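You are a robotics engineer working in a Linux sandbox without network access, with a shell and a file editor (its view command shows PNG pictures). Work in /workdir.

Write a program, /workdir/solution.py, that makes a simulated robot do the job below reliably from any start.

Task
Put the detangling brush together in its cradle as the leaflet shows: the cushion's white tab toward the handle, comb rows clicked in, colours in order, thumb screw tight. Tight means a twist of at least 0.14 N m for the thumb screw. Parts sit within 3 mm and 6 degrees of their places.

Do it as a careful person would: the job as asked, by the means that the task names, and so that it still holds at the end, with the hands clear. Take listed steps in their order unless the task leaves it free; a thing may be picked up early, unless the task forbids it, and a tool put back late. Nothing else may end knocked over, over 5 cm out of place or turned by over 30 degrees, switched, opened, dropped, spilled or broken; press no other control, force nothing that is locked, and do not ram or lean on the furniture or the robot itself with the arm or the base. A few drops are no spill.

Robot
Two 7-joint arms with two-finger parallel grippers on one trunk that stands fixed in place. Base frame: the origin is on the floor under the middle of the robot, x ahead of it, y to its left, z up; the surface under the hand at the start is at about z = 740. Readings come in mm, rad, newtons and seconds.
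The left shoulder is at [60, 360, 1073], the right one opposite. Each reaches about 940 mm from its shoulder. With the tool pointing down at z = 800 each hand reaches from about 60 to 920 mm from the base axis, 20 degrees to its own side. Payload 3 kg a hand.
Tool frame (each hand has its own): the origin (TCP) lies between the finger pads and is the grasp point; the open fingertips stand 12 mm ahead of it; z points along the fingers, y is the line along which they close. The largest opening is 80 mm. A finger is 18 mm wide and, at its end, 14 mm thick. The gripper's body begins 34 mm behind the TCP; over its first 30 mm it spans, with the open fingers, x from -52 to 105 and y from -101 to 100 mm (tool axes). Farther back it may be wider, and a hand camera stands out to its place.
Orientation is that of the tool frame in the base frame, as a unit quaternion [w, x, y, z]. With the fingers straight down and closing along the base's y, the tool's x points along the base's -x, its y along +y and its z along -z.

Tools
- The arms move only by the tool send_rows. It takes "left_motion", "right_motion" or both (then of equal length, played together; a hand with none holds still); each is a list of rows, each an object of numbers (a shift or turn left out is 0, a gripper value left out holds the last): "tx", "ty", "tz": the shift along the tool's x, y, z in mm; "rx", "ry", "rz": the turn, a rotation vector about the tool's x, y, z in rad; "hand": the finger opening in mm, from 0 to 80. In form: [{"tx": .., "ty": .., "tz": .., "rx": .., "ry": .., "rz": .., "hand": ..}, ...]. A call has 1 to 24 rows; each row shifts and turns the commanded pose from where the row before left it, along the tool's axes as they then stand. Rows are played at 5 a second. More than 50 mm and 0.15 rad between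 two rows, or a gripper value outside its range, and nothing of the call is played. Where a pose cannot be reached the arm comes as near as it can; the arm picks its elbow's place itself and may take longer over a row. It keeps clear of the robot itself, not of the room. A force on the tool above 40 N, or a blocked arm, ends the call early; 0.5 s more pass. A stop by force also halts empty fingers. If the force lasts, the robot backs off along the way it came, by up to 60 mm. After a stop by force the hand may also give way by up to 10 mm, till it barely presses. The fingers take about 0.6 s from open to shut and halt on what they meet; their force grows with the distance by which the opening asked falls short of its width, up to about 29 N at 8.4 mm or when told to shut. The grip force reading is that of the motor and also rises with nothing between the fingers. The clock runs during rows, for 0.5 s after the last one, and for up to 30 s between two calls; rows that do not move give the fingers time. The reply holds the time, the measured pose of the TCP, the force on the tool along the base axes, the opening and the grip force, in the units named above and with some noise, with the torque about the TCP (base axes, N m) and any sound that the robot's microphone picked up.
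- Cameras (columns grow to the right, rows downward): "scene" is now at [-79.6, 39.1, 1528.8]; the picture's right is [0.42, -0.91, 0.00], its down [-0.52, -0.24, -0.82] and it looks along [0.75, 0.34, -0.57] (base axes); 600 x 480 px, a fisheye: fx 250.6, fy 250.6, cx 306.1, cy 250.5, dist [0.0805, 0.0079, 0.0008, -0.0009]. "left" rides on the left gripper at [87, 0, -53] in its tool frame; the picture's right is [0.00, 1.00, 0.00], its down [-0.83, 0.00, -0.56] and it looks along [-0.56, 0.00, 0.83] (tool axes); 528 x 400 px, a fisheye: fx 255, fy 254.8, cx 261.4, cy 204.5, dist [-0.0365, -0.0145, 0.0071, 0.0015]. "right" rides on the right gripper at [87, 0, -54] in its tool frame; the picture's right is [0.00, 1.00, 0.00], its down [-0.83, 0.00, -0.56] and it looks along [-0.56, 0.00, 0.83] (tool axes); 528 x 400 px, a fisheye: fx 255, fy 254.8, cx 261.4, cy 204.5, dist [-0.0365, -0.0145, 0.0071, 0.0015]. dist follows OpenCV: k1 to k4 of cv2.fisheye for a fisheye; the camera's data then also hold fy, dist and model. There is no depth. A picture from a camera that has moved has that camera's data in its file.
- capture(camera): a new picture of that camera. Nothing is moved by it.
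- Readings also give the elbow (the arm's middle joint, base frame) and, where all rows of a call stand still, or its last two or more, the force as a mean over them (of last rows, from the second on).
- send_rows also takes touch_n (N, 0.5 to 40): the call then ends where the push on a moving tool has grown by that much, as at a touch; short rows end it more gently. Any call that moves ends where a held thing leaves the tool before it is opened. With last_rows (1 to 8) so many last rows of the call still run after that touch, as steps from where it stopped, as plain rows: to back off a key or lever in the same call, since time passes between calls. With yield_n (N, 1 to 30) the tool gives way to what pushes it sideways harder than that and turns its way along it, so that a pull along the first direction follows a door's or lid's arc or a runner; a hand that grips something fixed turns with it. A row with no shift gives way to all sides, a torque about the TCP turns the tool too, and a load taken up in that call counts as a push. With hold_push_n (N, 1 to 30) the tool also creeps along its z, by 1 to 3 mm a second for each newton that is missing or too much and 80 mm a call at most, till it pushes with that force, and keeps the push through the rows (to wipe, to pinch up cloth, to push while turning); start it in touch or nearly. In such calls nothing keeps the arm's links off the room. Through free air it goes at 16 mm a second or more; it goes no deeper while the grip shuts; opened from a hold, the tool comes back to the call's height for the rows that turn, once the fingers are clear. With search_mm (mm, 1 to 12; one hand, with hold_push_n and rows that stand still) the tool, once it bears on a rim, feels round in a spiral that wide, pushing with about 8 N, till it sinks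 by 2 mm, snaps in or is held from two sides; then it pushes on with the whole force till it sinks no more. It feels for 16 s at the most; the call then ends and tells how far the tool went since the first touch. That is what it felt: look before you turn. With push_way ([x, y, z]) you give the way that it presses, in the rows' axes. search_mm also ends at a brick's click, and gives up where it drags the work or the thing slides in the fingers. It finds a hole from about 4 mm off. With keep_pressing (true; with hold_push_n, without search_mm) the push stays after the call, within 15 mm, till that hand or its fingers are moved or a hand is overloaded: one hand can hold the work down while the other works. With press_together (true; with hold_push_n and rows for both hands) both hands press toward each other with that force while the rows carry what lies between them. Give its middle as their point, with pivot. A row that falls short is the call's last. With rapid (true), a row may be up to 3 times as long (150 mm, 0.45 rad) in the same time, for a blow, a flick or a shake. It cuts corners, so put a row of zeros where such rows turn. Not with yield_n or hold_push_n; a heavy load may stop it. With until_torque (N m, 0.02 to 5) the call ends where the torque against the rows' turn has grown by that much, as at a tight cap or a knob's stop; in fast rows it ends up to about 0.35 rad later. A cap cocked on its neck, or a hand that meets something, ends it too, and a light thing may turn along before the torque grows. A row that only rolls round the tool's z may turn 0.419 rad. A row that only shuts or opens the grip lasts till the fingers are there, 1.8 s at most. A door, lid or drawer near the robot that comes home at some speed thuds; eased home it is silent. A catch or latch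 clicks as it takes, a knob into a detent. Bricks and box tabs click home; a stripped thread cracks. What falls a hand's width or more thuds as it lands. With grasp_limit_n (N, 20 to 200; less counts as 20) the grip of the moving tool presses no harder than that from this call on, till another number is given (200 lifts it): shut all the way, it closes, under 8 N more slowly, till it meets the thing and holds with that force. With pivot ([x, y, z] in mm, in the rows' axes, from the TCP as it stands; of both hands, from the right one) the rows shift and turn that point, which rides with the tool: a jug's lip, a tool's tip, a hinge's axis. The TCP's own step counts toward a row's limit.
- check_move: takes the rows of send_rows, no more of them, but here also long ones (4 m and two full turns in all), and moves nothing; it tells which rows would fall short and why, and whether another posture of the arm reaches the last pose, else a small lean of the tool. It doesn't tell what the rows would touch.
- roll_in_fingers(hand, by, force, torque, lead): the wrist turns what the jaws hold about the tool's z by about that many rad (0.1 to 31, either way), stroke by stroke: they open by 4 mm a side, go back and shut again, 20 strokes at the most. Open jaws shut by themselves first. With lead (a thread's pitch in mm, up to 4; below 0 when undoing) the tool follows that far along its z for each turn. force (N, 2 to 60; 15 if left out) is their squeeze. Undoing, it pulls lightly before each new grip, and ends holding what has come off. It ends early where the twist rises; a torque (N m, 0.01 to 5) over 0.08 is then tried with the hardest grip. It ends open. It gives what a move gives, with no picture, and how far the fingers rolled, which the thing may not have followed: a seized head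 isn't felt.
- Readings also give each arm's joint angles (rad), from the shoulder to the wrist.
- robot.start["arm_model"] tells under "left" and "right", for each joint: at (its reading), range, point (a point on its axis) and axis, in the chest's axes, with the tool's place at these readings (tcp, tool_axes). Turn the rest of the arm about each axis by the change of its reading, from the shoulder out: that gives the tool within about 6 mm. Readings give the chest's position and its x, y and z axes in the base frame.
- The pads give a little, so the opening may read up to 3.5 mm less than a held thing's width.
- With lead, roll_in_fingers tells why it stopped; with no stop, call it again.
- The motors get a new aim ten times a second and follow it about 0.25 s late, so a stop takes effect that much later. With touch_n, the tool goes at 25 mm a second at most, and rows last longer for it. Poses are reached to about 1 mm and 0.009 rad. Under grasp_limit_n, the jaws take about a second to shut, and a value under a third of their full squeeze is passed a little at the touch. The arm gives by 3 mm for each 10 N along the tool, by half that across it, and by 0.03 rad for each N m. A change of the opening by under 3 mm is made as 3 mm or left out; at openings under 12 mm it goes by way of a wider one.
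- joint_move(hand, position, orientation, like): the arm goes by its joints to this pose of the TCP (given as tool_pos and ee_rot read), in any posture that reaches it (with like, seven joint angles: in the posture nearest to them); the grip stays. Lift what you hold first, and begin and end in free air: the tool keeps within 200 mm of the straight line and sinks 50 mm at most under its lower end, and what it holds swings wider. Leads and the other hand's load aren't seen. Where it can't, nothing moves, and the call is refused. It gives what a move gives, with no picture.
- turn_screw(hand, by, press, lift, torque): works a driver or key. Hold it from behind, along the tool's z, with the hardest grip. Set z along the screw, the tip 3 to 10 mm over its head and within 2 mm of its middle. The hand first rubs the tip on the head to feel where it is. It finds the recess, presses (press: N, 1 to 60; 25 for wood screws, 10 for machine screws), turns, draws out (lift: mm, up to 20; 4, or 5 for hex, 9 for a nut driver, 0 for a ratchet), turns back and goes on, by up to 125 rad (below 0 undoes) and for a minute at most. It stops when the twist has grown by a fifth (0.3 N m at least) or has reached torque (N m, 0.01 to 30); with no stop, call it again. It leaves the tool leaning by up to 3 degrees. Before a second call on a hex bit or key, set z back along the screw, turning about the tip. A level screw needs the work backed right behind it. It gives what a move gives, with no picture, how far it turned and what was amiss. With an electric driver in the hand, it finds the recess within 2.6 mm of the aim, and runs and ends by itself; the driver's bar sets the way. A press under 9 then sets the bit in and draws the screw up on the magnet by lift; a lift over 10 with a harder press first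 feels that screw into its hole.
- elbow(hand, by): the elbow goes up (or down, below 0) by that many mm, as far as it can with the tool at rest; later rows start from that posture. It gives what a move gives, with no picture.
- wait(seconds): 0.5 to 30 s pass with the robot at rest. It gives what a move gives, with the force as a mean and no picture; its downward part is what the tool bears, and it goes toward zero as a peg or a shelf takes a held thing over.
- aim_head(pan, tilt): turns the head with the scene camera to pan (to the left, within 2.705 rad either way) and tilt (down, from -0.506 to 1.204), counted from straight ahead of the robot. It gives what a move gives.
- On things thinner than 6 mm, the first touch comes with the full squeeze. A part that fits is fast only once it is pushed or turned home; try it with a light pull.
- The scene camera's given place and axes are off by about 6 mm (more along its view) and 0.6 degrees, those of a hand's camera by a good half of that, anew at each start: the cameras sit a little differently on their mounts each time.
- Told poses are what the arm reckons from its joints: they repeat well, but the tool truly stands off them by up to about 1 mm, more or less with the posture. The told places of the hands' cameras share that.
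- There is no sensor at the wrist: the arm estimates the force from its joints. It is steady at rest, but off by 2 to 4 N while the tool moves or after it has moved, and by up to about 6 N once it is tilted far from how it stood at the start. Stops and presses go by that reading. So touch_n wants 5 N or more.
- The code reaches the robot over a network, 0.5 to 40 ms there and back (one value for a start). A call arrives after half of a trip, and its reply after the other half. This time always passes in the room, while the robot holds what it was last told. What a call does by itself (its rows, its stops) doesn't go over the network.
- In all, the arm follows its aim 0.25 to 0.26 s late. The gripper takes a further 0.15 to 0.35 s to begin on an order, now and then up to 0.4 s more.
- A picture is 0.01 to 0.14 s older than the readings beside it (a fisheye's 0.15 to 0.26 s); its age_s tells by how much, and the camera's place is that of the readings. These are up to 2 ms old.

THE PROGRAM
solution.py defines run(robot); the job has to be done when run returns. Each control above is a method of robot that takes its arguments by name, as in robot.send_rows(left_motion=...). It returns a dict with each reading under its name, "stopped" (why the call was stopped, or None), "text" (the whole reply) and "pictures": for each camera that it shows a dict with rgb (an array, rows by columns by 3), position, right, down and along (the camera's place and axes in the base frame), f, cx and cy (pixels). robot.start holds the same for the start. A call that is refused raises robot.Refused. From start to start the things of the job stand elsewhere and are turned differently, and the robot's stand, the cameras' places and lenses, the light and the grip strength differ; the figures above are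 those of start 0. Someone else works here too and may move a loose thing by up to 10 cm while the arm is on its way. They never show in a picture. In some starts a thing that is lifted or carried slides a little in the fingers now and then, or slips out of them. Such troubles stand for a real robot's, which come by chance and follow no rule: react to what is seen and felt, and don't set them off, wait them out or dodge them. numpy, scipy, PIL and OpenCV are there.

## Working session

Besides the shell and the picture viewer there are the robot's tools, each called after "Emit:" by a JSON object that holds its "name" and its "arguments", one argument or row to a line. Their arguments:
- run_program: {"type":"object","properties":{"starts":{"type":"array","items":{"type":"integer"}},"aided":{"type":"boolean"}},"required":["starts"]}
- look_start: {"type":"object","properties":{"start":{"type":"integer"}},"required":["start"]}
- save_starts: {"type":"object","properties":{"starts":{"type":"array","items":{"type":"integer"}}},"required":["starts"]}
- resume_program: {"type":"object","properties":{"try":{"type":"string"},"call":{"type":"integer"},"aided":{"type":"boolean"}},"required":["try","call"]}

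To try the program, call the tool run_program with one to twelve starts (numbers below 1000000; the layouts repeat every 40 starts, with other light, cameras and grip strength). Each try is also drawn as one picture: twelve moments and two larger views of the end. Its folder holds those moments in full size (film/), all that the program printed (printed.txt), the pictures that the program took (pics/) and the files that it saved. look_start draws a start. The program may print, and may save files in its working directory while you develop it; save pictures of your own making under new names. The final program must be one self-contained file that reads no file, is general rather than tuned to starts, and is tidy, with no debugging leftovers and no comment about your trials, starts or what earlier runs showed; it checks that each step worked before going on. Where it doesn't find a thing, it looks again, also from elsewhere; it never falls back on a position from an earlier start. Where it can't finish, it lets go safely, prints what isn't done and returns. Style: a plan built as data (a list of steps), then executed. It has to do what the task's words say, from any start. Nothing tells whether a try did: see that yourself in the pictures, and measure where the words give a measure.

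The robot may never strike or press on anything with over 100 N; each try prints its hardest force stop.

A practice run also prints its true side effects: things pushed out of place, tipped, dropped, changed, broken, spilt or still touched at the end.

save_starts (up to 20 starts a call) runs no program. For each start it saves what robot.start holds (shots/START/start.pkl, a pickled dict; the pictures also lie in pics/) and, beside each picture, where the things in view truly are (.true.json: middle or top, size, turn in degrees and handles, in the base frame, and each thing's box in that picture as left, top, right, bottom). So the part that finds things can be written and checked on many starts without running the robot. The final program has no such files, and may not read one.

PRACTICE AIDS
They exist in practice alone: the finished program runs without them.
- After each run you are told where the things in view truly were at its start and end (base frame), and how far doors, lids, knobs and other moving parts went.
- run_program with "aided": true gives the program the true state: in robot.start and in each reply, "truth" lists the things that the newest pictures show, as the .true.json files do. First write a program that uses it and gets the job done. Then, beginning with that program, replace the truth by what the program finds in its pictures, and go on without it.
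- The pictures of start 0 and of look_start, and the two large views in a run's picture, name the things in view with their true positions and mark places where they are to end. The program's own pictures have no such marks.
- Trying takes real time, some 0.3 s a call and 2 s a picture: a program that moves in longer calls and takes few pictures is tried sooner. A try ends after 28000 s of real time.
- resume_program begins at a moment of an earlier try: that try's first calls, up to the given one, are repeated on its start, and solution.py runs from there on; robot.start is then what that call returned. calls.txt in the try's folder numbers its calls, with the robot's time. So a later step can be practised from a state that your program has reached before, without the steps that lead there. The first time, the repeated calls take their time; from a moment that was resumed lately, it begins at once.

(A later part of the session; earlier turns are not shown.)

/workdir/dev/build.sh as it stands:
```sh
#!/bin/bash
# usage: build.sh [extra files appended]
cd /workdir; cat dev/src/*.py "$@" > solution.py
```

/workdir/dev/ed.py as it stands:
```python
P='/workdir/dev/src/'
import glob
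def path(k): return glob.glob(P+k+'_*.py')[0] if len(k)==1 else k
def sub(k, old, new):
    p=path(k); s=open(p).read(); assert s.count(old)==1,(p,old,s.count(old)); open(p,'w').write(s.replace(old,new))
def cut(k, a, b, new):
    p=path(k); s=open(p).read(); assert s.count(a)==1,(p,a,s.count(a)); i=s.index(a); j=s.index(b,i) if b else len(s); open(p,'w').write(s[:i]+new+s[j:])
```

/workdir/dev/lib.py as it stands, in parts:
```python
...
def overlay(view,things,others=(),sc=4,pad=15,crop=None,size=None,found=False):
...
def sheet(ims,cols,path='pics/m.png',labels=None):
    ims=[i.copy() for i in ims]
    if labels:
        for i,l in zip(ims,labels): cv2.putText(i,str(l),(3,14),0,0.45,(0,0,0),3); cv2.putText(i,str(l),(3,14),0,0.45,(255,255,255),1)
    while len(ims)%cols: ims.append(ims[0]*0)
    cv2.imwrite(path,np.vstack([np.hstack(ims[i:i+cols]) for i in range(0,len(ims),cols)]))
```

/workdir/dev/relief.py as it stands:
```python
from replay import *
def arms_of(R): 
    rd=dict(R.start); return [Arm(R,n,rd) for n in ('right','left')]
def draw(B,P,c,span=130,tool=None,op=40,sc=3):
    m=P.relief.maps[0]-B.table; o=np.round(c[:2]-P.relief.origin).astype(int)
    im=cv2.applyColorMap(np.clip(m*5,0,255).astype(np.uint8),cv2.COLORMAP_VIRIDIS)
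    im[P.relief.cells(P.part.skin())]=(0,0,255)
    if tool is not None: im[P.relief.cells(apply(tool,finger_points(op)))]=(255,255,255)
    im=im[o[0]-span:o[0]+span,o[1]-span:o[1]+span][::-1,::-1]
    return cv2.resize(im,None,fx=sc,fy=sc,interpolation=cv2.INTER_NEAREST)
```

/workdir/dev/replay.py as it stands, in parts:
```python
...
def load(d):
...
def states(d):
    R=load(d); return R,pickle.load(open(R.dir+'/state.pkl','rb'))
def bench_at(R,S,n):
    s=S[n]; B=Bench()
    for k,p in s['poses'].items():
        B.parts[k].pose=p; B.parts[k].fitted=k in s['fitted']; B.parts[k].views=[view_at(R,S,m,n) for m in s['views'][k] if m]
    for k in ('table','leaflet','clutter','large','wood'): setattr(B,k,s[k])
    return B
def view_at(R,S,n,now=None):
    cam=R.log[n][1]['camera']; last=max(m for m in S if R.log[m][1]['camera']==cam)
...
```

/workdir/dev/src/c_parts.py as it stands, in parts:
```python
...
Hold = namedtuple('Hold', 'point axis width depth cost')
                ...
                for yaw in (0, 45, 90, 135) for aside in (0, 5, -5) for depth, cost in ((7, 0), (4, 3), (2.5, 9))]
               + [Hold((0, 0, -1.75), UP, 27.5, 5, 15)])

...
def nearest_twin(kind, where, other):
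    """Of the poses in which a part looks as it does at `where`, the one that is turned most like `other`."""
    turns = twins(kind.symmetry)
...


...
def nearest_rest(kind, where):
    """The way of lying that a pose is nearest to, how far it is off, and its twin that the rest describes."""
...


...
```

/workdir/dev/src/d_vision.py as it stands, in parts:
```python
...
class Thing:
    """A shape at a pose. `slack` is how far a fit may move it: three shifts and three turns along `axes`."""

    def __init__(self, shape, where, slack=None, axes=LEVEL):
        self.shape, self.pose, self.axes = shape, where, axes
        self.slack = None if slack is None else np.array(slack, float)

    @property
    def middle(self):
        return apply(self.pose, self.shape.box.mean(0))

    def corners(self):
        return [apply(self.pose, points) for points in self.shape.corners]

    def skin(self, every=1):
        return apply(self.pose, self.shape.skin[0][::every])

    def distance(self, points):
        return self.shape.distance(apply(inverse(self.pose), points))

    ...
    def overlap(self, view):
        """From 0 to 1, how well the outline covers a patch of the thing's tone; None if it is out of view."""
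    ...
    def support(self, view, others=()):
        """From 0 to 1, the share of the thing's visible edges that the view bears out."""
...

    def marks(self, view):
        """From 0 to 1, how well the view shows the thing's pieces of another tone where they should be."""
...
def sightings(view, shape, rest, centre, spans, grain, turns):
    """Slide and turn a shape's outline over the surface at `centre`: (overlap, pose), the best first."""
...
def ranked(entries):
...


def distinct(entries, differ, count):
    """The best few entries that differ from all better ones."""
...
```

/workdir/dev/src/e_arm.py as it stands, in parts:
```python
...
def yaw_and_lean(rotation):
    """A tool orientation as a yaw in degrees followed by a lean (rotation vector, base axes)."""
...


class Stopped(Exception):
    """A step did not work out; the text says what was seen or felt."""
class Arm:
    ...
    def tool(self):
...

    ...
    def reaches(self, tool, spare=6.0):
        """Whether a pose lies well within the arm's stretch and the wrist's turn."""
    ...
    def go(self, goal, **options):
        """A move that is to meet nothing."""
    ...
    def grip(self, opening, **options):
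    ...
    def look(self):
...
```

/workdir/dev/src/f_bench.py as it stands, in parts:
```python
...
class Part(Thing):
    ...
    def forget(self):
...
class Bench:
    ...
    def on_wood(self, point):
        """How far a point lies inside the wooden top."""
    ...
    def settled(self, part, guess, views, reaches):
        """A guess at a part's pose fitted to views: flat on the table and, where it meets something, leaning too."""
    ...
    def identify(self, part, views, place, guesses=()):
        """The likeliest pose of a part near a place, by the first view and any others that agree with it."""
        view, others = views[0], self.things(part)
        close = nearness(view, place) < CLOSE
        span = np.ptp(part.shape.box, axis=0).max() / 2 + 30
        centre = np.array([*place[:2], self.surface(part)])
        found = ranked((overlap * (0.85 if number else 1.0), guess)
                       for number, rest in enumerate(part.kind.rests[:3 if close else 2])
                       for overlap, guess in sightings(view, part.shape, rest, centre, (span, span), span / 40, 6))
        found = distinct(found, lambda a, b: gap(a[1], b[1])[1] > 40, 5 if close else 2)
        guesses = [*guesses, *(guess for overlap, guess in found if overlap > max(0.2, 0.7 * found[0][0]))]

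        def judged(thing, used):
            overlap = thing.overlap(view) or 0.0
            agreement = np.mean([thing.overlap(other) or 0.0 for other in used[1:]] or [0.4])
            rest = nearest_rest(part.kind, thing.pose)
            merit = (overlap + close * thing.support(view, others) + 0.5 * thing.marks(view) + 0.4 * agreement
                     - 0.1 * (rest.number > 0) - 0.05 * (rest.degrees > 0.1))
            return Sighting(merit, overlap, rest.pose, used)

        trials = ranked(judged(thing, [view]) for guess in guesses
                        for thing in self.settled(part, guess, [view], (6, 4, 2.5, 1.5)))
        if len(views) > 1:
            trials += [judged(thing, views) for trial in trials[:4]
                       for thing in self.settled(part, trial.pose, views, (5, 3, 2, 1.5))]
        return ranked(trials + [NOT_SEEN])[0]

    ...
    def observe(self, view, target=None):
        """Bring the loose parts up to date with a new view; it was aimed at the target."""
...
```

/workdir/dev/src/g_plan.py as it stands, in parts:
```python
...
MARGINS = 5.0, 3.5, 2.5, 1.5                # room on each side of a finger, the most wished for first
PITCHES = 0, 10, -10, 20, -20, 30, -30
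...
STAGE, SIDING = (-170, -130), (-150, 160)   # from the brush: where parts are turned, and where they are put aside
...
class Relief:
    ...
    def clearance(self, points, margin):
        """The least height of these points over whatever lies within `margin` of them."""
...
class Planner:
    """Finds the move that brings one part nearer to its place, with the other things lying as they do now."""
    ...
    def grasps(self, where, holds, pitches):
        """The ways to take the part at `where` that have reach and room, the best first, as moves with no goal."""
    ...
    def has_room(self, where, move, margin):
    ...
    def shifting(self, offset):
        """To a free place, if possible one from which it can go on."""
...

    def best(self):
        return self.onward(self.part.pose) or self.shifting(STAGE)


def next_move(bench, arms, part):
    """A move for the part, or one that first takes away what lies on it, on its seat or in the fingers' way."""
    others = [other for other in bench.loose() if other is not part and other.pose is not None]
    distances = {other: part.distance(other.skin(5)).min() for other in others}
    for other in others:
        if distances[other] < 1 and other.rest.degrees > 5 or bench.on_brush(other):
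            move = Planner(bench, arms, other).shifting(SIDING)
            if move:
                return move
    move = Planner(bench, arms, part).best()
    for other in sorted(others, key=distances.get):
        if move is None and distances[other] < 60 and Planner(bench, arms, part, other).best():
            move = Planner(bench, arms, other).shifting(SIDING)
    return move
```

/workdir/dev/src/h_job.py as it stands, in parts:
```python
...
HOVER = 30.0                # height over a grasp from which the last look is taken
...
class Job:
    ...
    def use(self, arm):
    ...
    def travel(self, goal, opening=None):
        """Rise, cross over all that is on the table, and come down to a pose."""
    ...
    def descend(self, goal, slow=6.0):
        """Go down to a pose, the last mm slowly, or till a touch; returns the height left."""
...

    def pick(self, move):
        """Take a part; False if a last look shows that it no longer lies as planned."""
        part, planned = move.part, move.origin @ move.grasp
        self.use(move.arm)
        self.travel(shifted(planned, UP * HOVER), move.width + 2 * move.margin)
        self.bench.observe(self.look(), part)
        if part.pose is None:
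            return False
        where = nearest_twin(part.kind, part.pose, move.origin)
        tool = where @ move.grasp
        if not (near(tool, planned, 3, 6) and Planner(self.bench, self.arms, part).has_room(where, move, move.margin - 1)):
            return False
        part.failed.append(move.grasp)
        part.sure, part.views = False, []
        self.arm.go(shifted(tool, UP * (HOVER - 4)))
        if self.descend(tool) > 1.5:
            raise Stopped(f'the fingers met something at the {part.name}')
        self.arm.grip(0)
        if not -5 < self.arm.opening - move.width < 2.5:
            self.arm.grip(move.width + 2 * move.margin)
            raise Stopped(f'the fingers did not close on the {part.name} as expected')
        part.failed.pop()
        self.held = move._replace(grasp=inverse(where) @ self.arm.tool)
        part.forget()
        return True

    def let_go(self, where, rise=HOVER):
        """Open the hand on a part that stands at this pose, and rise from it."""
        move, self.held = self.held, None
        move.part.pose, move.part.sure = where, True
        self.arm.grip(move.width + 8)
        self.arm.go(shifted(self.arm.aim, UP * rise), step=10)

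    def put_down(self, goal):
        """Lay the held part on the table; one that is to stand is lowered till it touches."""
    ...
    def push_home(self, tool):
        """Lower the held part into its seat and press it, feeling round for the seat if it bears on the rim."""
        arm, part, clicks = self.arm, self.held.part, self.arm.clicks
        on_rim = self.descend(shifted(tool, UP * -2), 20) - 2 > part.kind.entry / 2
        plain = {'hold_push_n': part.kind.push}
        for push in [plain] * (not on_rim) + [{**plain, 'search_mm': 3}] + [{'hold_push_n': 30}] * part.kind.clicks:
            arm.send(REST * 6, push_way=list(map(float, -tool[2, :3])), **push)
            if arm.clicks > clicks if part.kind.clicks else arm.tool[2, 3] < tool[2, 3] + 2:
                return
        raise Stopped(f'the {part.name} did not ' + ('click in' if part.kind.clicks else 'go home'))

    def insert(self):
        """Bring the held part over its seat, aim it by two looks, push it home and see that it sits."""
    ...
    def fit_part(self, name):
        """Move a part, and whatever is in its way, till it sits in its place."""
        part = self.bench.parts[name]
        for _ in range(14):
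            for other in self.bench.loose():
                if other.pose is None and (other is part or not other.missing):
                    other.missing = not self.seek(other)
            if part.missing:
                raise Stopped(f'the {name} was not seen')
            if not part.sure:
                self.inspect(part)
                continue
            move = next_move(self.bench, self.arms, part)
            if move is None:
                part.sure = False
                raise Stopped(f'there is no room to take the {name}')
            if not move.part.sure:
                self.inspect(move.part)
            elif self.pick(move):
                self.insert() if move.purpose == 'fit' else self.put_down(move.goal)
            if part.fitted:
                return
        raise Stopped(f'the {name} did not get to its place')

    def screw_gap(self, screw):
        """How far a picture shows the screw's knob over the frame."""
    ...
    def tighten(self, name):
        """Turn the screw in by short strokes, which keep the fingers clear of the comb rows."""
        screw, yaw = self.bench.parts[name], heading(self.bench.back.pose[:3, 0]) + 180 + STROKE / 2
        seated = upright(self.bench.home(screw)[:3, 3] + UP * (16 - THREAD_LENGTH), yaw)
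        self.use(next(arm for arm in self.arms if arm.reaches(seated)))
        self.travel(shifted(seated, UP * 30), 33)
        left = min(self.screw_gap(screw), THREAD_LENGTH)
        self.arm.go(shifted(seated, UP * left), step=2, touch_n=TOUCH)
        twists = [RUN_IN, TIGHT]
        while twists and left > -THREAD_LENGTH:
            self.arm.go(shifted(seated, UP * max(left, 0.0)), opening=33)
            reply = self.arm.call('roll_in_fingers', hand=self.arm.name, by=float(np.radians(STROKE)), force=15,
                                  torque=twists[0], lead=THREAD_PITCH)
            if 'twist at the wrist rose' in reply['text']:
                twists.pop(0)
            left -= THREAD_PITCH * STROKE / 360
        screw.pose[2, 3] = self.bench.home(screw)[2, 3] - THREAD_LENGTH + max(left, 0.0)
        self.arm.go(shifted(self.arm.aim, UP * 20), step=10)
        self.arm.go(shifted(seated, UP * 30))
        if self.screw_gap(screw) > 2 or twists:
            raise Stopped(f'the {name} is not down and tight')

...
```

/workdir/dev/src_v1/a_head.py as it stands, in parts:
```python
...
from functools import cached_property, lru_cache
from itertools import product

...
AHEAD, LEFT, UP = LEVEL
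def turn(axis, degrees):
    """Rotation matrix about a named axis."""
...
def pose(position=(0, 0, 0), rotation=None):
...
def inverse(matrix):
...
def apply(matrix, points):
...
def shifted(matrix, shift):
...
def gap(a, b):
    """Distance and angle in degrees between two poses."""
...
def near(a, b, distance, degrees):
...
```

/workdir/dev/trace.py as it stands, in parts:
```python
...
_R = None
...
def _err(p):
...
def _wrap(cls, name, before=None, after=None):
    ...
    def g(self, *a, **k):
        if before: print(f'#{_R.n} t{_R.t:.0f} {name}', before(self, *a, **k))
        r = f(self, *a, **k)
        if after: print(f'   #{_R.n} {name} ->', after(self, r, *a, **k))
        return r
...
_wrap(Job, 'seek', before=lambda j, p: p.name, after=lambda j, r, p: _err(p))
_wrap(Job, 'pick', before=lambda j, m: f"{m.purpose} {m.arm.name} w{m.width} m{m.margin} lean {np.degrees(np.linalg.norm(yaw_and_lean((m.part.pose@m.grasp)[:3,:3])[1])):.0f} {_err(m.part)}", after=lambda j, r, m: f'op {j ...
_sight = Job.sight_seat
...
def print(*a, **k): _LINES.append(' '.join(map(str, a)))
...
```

View /workdir/pics/m.png

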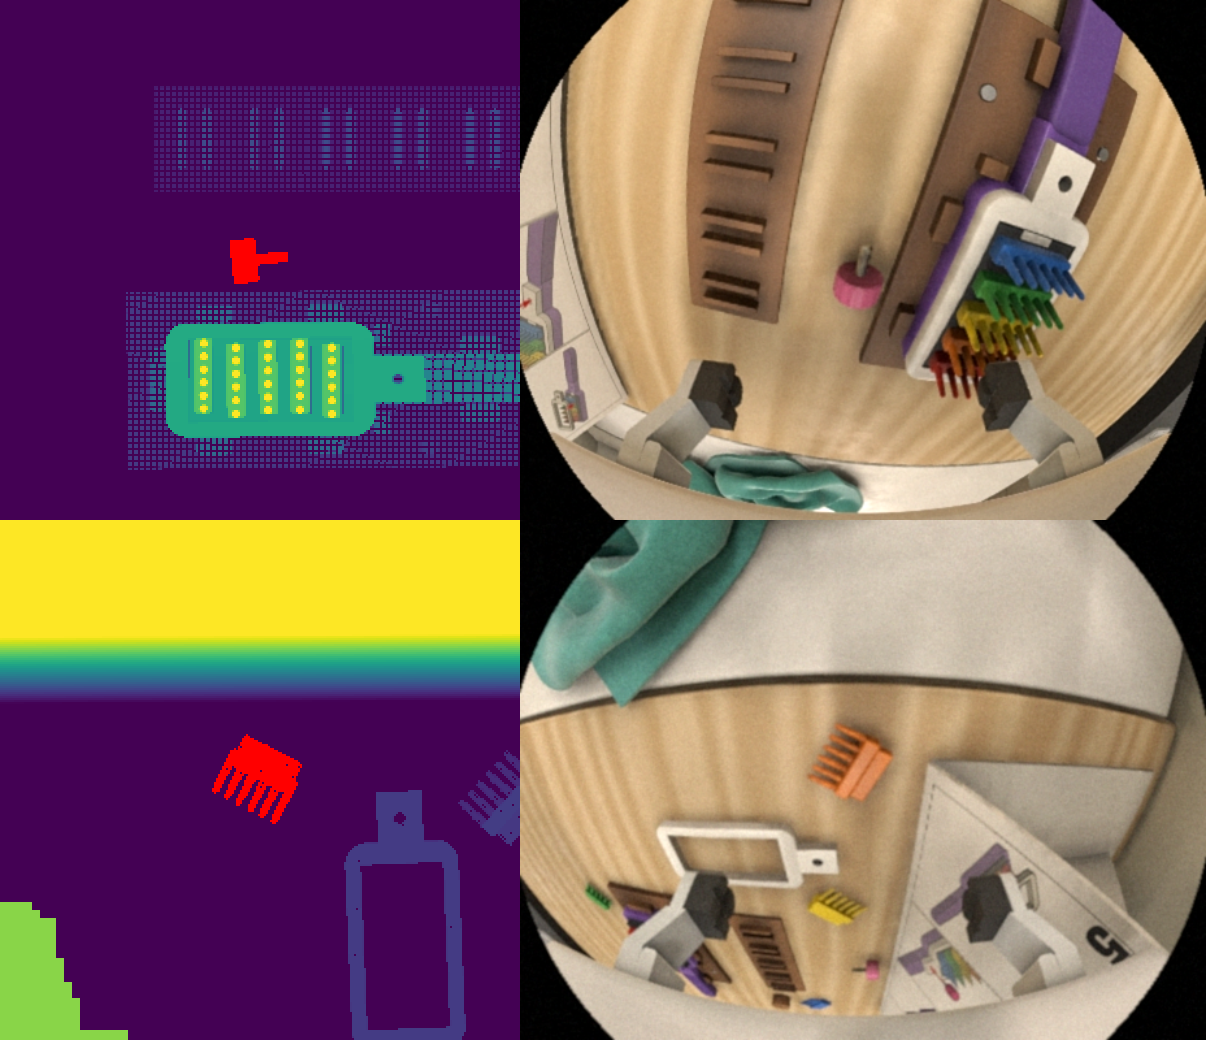

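```bash
cd /workdir && grep -h -B3 -A4 "^[a-z].*left the tool" runs/019_start{5,6,8,12}/trace.txt | grep "pick [sft]\|#.*send_rows.*left the\|seek ->" | sed 's/F \[.*//' | cut -c1-150; cat > /tmp/a.py <<'E'
from replay import *
R,S=states('019_start1'); ims=[]
ns=[n for n in S if 460<n<500]; print(ns,[S[n]['caller'] for n in ns])
for n in ns[:4]:
    B=bench_at(R,S,n); p=B.parts['thumb screw']; v=view_at(R,S,n); tr=np.array(S[n]['truth']['thumb screw']['centre'])
    for k,rest in enumerate(p.kind.rests):
        c=np.array([*tr[:2],B.table]); span=45
        f=sightings(v,p.shape,rest,c,(span,span),span/40,6)[0]
        t=B.settled(p,f[1],[v],(6,4,2.5,1.5))[0]
        print(n,k,round(f[0],2),(t.middle-tr).round(1),'ov %.2f sup %.2f marks %.2f'%(t.overlap(v),t.support(v),t.marks(v)),nearest_rest(p.kind,t.pose)[:2])
        if k<2: ims.append(overlay(v,[t],size=(300,300)))
sheet(ims,4)
E
./py /tmp/a.py
```

```text
#111 t180 pick shift right w36.5 m5.0 lean 10 red row [ 692.2 -198.7  744.2] r0/0 ov 0.89 sup 0.64 nv3 err [0.2 0.3 0.2] ttilt 90
      #121 send_rows {} [435.4, -146.9, 770.7] 
   #127 seek -> red row [ 488.5 -155.1  744.2] r0/0 ov 0.84 sup 0.68 nv1 err [ 0.5 -0.1  0.2] ttilt 90
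#170 t269 pick shift right w36.5 m5.0 lean 0 orange row [ 657.2 -363.8  744.4] r0/0 ov 0.84 sup 0.80 nv3 err [0.2 0.2 0.4] ttilt 90
      #181 send_rows {} [521.2, -253.9, 847.9] 
   #187 seek -> orange row [ 460.9 -239.   744.4] r0/0 ov 0.81 sup 0.92 nv1 err [-0.1  0.   0.4] ttilt 90
#410 t660 pick fit right w36.5 m5.0 lean 0 blue row [ 471.2 -211.3  756.6] r1/0  err [-1.8  0.7 -0.4] ttilt 0
      #421 send_rows {} [475.9, -211.1, 820.5] 
   #427 seek -> blue row [ 484.8 -234.6  744.4] r0/0 ov 0.78 sup 0.82 nv1 err [-0.2 -0.6  0.4] ttilt 90
#377 t594 pick tip right w36.5 m5.0 lean 51 blue row [421.5 -61.8 744. ] r0/0  err [-0.5  0.2  0. ] ttilt 90
      #388 send_rows {'touch_n': 6.0} [422.6, -73.8, 768.2] 
   #394 seek -> blue row [421.2 -37.  744. ] r0/0 ov 0.76 sup 0.73 nv1 err [ 0.2 -1.   0. ] ttilt 90
#464 t727 pick fit right w56 m5.0 lean 0 frame [421.6 -62.  743.9] r0/0  err [ 0.6 -0.  -0.1] ttilt 0
      #475 send_rows {} [415.3, -58.0, 819.4] 
   #481 seek -> frame [420.7 -63.5 743.9] r0/0 ov 0.76 sup 0.71 nv1 err [-0.3 -1.5 -0.1] ttilt 0
#136 t219 pick fit right w36.5 m5.0 lean 0 red row [ 471.  -161.8  756.7] r1/0  err [-1.   1.2 -0.3] ttilt 0
      #146 send_rows {} [470.8, -163.9, 807.9] 
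   #152 seek -> red row [ 471.2 -163.8  756.7] r1/0 ov 0.78 sup 0.70 nv1 err [ 0.2 -0.8 -0.3] ttilt 0
#465 t732 pick fit right w56 m5.0 lean 0 frame [ 470.8 -161.3  744.4] r0/0  err [ 0.8 -0.3  0.4] ttilt 0
      #474 send_rows {} [614.4, -54.2, 821.9] 
   #480 seek -> frame [552.3 -68.8 744.4] r0/0 ov 0.86 sup 0.93 nv1 err [ 0.3 -0.8  0.4] ttilt 0
[463, 468, 473, 477, 483, 489, 494] ['insert', 'look_near', 'look_near', 'pick', 'pick', 'pick', 'pick']
463 0 0.55 [ 6.3 -2.9 -3. ] ov 0.52 sup 0.21 marks 0.00 (0, np.float64(0.0))
463 1 0.51 [-0.6  0.3  0.4] ov 0.49 sup 0.57 marks 0.68 (1, np.float64(8.99506352021738e-06))
463 2 0.58 [ -5.6 -10.4  -1.4] ov 0.56 sup 0.21 marks 0.00 (2, np.float64(8.537736462515939e-07))
468 0 0.54 [-1.   6.6 -3. ] ov 0.55 sup 0.19 marks 0.00 (0, np.float64(1.9090959104164224e-06))
468 1 0.49 [-0.3 -0.8  0.4] ov 0.49 sup 0.58 marks 0.64 (1, np.float64(5.9764155237611605e-06))
468 2 0.5 [-9.8 -6.7 -1.4] ov 0.53 sup 0.14 marks 0.00 (2, np.float64(0.0))
473 0 0.61 [ 6.6 -5.5 -3. ] ov 0.62 sup 0.16 marks 0.00 (0, np.float64(2.2588727439225506e-06))
473 1 0.55 [-0.5 -0.6  0.4] ov 0.56 sup 0.50 marks 0.72 (1, np.float64(1.9090959104164224e-06))
473 2 0.55 [  0.4 -12.1  -1.4] ov 0.58 sup 0.12 marks 0.00 (2, np.float64(0.0))
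477 0 0.48 [-3.   6.5 -3. ] ov 0.47 sup 0.13 marks 0.00 (0, np.float64(0.0))
477 1 0.45 [-4.9 -1.   0.4] ov 0.45 sup 0.23 marks 0.64 (1, np.float64(2.9575586669421963e-06))
477 2 0.47 [10.1  2.7 -1.4] ov 0.49 sup 0.14 marks 0.00 (2, np.float64(0.0))
```

```bash
cd /workdir && cat > /tmp/e.py <<'E'
from ed import *
cut('f',"        found = ranked((overlap * (0.85 if number","        def judged",'''        found = ranked(entry for rest, count in zip(part.kind.rests, (3, 2, 2) if close else (2, 1))
                       for entry in distinct(sightings(view, part.shape, rest, centre, (span, span), span / 40, 6),
                                             lambda a, b: gap(nearest_twin(part.kind, a[1], b[1]), b[1])[1] > 40, count))
        guesses = [*guesses, *(guess for overlap, guess in found if overlap > max(0.2, 0.7 * found[0][0]))]

''')
sub('c',"+ [Hold((0, 0, -1.75), UP, 27.5, 5, 15)])","+ [Hold((0, 0, 6), UP, 12, -4.2, 10), Hold((0, 0, -1.75), UP, 27.5, 5, 15)])")
sub('a',"from itertools import product","from itertools import islice, product")
sub('g',"""    def best(self):
""",'''    def dragging(self):
        """Over the table under the shut fingertips, to a place where there is room to take it."""
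        where, skin = self.part.pose, self.part.skin()
        top = skin[skin[:, 2] > skin[:, 2].max() - 1.5]
        spot = apply(inverse(where), top[np.linalg.norm(top - top.mean(0), axis=1).argmin()])
        presses = [Hold(spot, turn('z', yaw) @ LEFT @ where[:3, :3], 0, 0, 0) for yaw in range(0, 180, 15)]
        presses = list(islice(self.grasps(where, presses, PITCHES), 20))
        for length, way in product((30, 55, 80), range(0, 360, 30)):
            path = [shifted(where, turn('z', way) @ AHEAD * by) for by in range(length, 0, -5)]
            if (all(self.relief.clearance(apply(step, self.kind.shape.skin[0]), 1.5) > -1.5 for step in path)
                    and self.bench.on_wood(path[0][:3, 3]) > 25
                    and any(move.margin == MARGINS[0] and self.has_room(path[0], move, 10)
                            for move in self.grasps(path[0], self.kind.holds, PITCHES[:3]))):
                for move in presses:
                    if all(move.arm.reaches(step @ move.grasp) and self.has_room(step, move, move.margin) for step in path):
                        return move._replace(purpose='drag', goal=path[0])

    def best(self):
''')
sub('g',"""            move = Planner(bench, arms, other).shifting(SIDING)
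    return move""","""            move = Planner(bench, arms, other).shifting(SIDING)
    return move or Planner(bench, arms, part).dragging()""")
cut('h',"    def pick(self","    def let_go(",'''    def approach(self, move):
        """Hover over a part and look again; returns its pose, or None if it no longer lies as planned."""
        part, planned = move.part, move.origin @ move.grasp
        self.use(move.arm)
        self.travel(shifted(planned, UP * HOVER), 0 if move.purpose == 'drag' else move.width + 2 * move.margin)
        self.bench.observe(self.look(), part)
        if part.pose is None:
            return None
        where = nearest_twin(part.kind, part.pose, move.origin)
        if not (near(where @ move.grasp, planned, 3, 6)
                and Planner(self.bench, self.arms, part).has_room(where, move, move.margin - 1)):
            return None
        part.sure, part.views = False, []
        self.arm.go(shifted(where @ move.grasp, UP * (HOVER - 4)))
        return where

    def pick(self, move, where):
        """Close the fingers on a part that lies at this pose."""
        part = move.part
        part.failed.append(move.grasp)
        if self.descend(where @ move.grasp) > 1.5:
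            raise Stopped(f'the fingers met something at the {part.name}')
        self.arm.grip(0)
        if not -5 < self.arm.opening - move.width < 2.5:
            self.arm.grip(move.width + 2 * move.margin)
            raise Stopped(f'the fingers did not close on the {part.name} as expected')
        part.failed.pop()
        self.held = move._replace(grasp=inverse(where) @ self.arm.tool)
        part.forget()

    def drag(self, move, where):
        """Press lightly on a part that lies at this pose and draw it over the table."""
        arm, shift = self.arm, move.goal[:3, 3] - move.origin[:3, 3]
        if not 1 < self.descend(shifted(where @ move.grasp, UP * -4), 10) < 8:
            raise Stopped(f'the {move.part.name} was not felt where it was seen')
        arm.go(shifted(arm.aim, shift), step=4, hold_push_n=8, push_way=arm.downward)
        move.part.pose = shifted(where, shift)
        arm.go(shifted(arm.aim, UP * HOVER), step=10)

    def carry_out(self, move):
        where = self.approach(move)
        if where is None:
            return
        if move.purpose == 'drag':
            self.drag(move, where)
        elif move.purpose == 'fit':
            self.pick(move, where)
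            self.insert()
        else:
            self.pick(move, where)
            self.put_down(move.goal)

''')
sub('h',"""            elif self.pick(move):
                self.insert() if move.purpose == 'fit' else self.put_down(move.goal)
""","""            else:
                self.carry_out(move)
""")
sub('h',"push_way=list(map(float, -tool[2, :3]))","push_way=arm.downward")
sub('h',"if self.screw_gap(screw) > 2 or twists","if self.screw_gap(screw) > 2.5 or twists")
sub('e',"""    @property
    def force(self):
        return np.array(self.readings[self.name + '_contact_force'])
""","""    @property
    def downward(self):
        \"\"\"The way down, in the tool's axes.\"\"\"
        return list(map(float, -self.aim[2, :3]))
""")
sub('dev/trace.py',"_wrap(Job, 'pick', before","_wrap(Job, 'pick', after=lambda j, r, m, w: f'op {j.arm.opening}')\n_wrap(Job, 'approach', before")
sub('dev/trace.py',"f'op {j.arm.opening}' if r else 'REPLAN ' + _err(m.part))","'ok' if r is not None else 'REPLAN ' + _err(m.part))")
sub('dev/trace.py',"        if after: print(f'   #{_R.n} {name} ->', after(self, r, *a, **k))","        if after and after(self, r, *a, **k) != 'ok': print(f'   #{_R.n} {name} ->', after(self, r, *a, **k))")
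E
./py /tmp/e.py && cat > /tmp/a.py <<'E'
from relief import *
import time
for d,n,name in (('019_start14',473,'thumb screw'),('019_start7',188,'orange row')):
    R,S=states(d); n=max(k for k in S if k<=n); n2=min(k for k in S if k>n); B=bench_at(R,S,n2); A=arms_of(R); p=B.parts[name]
    t=time.time(); m=next_move(B,A,p); print(m and (m.purpose,m.arm.name,m.width,m.margin,(m.goal[:3,3]-m.origin[:3,3]).round(),yaw_and_lean((m.origin@m.grasp)[:3,:3])),time.time()-t)
R,S=states('019_start1')
for n in (468,473,477,483):
    B=bench_at(R,S,n); p=B.parts['thumb screw']; v=view_at(R,S,n); B.observe(v,p); print(p.middle,p.rest[:2])
E
./py /tmp/a.py; python3 - <<'E'
import json
for o in json.load(open('/workdir/shots/19/pics/000_right.true.json')):
    if 'screw' in str(o): print(o)
E
```

```text
('shift', 'right', 12, 5.0, array([-230., -135.,    0.]), (6.477464402259281, array([ 0.0000001 ,  0.00000001, -0.        ]))) 0.5557961463928223
('drag', 'left', 0, 5.0, array([-15.,  26.,   0.]), (-15.000000000000009, array([ 0.,  0., -0.]))) 1.318619728088379
[ 711.70224244 -117.78643038  754.35012628] (1, np.float64(6.331754823653221e-06))
[ 711.50167102 -117.53972542  754.35011787] (1, np.float64(1.2074182697257333e-06))
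[ 707.05859627 -118.04253662  754.35013133] (1, np.float64(3.078324659199975e-06))
[ 712.23734858 -118.22641364  754.35012995] (1, np.float64(3.078324659199975e-06))
```

```bash
cd /workdir && dev/build.sh dev/trace.py && python3 -c "import solution" && echo ok
```

```text
ok
```

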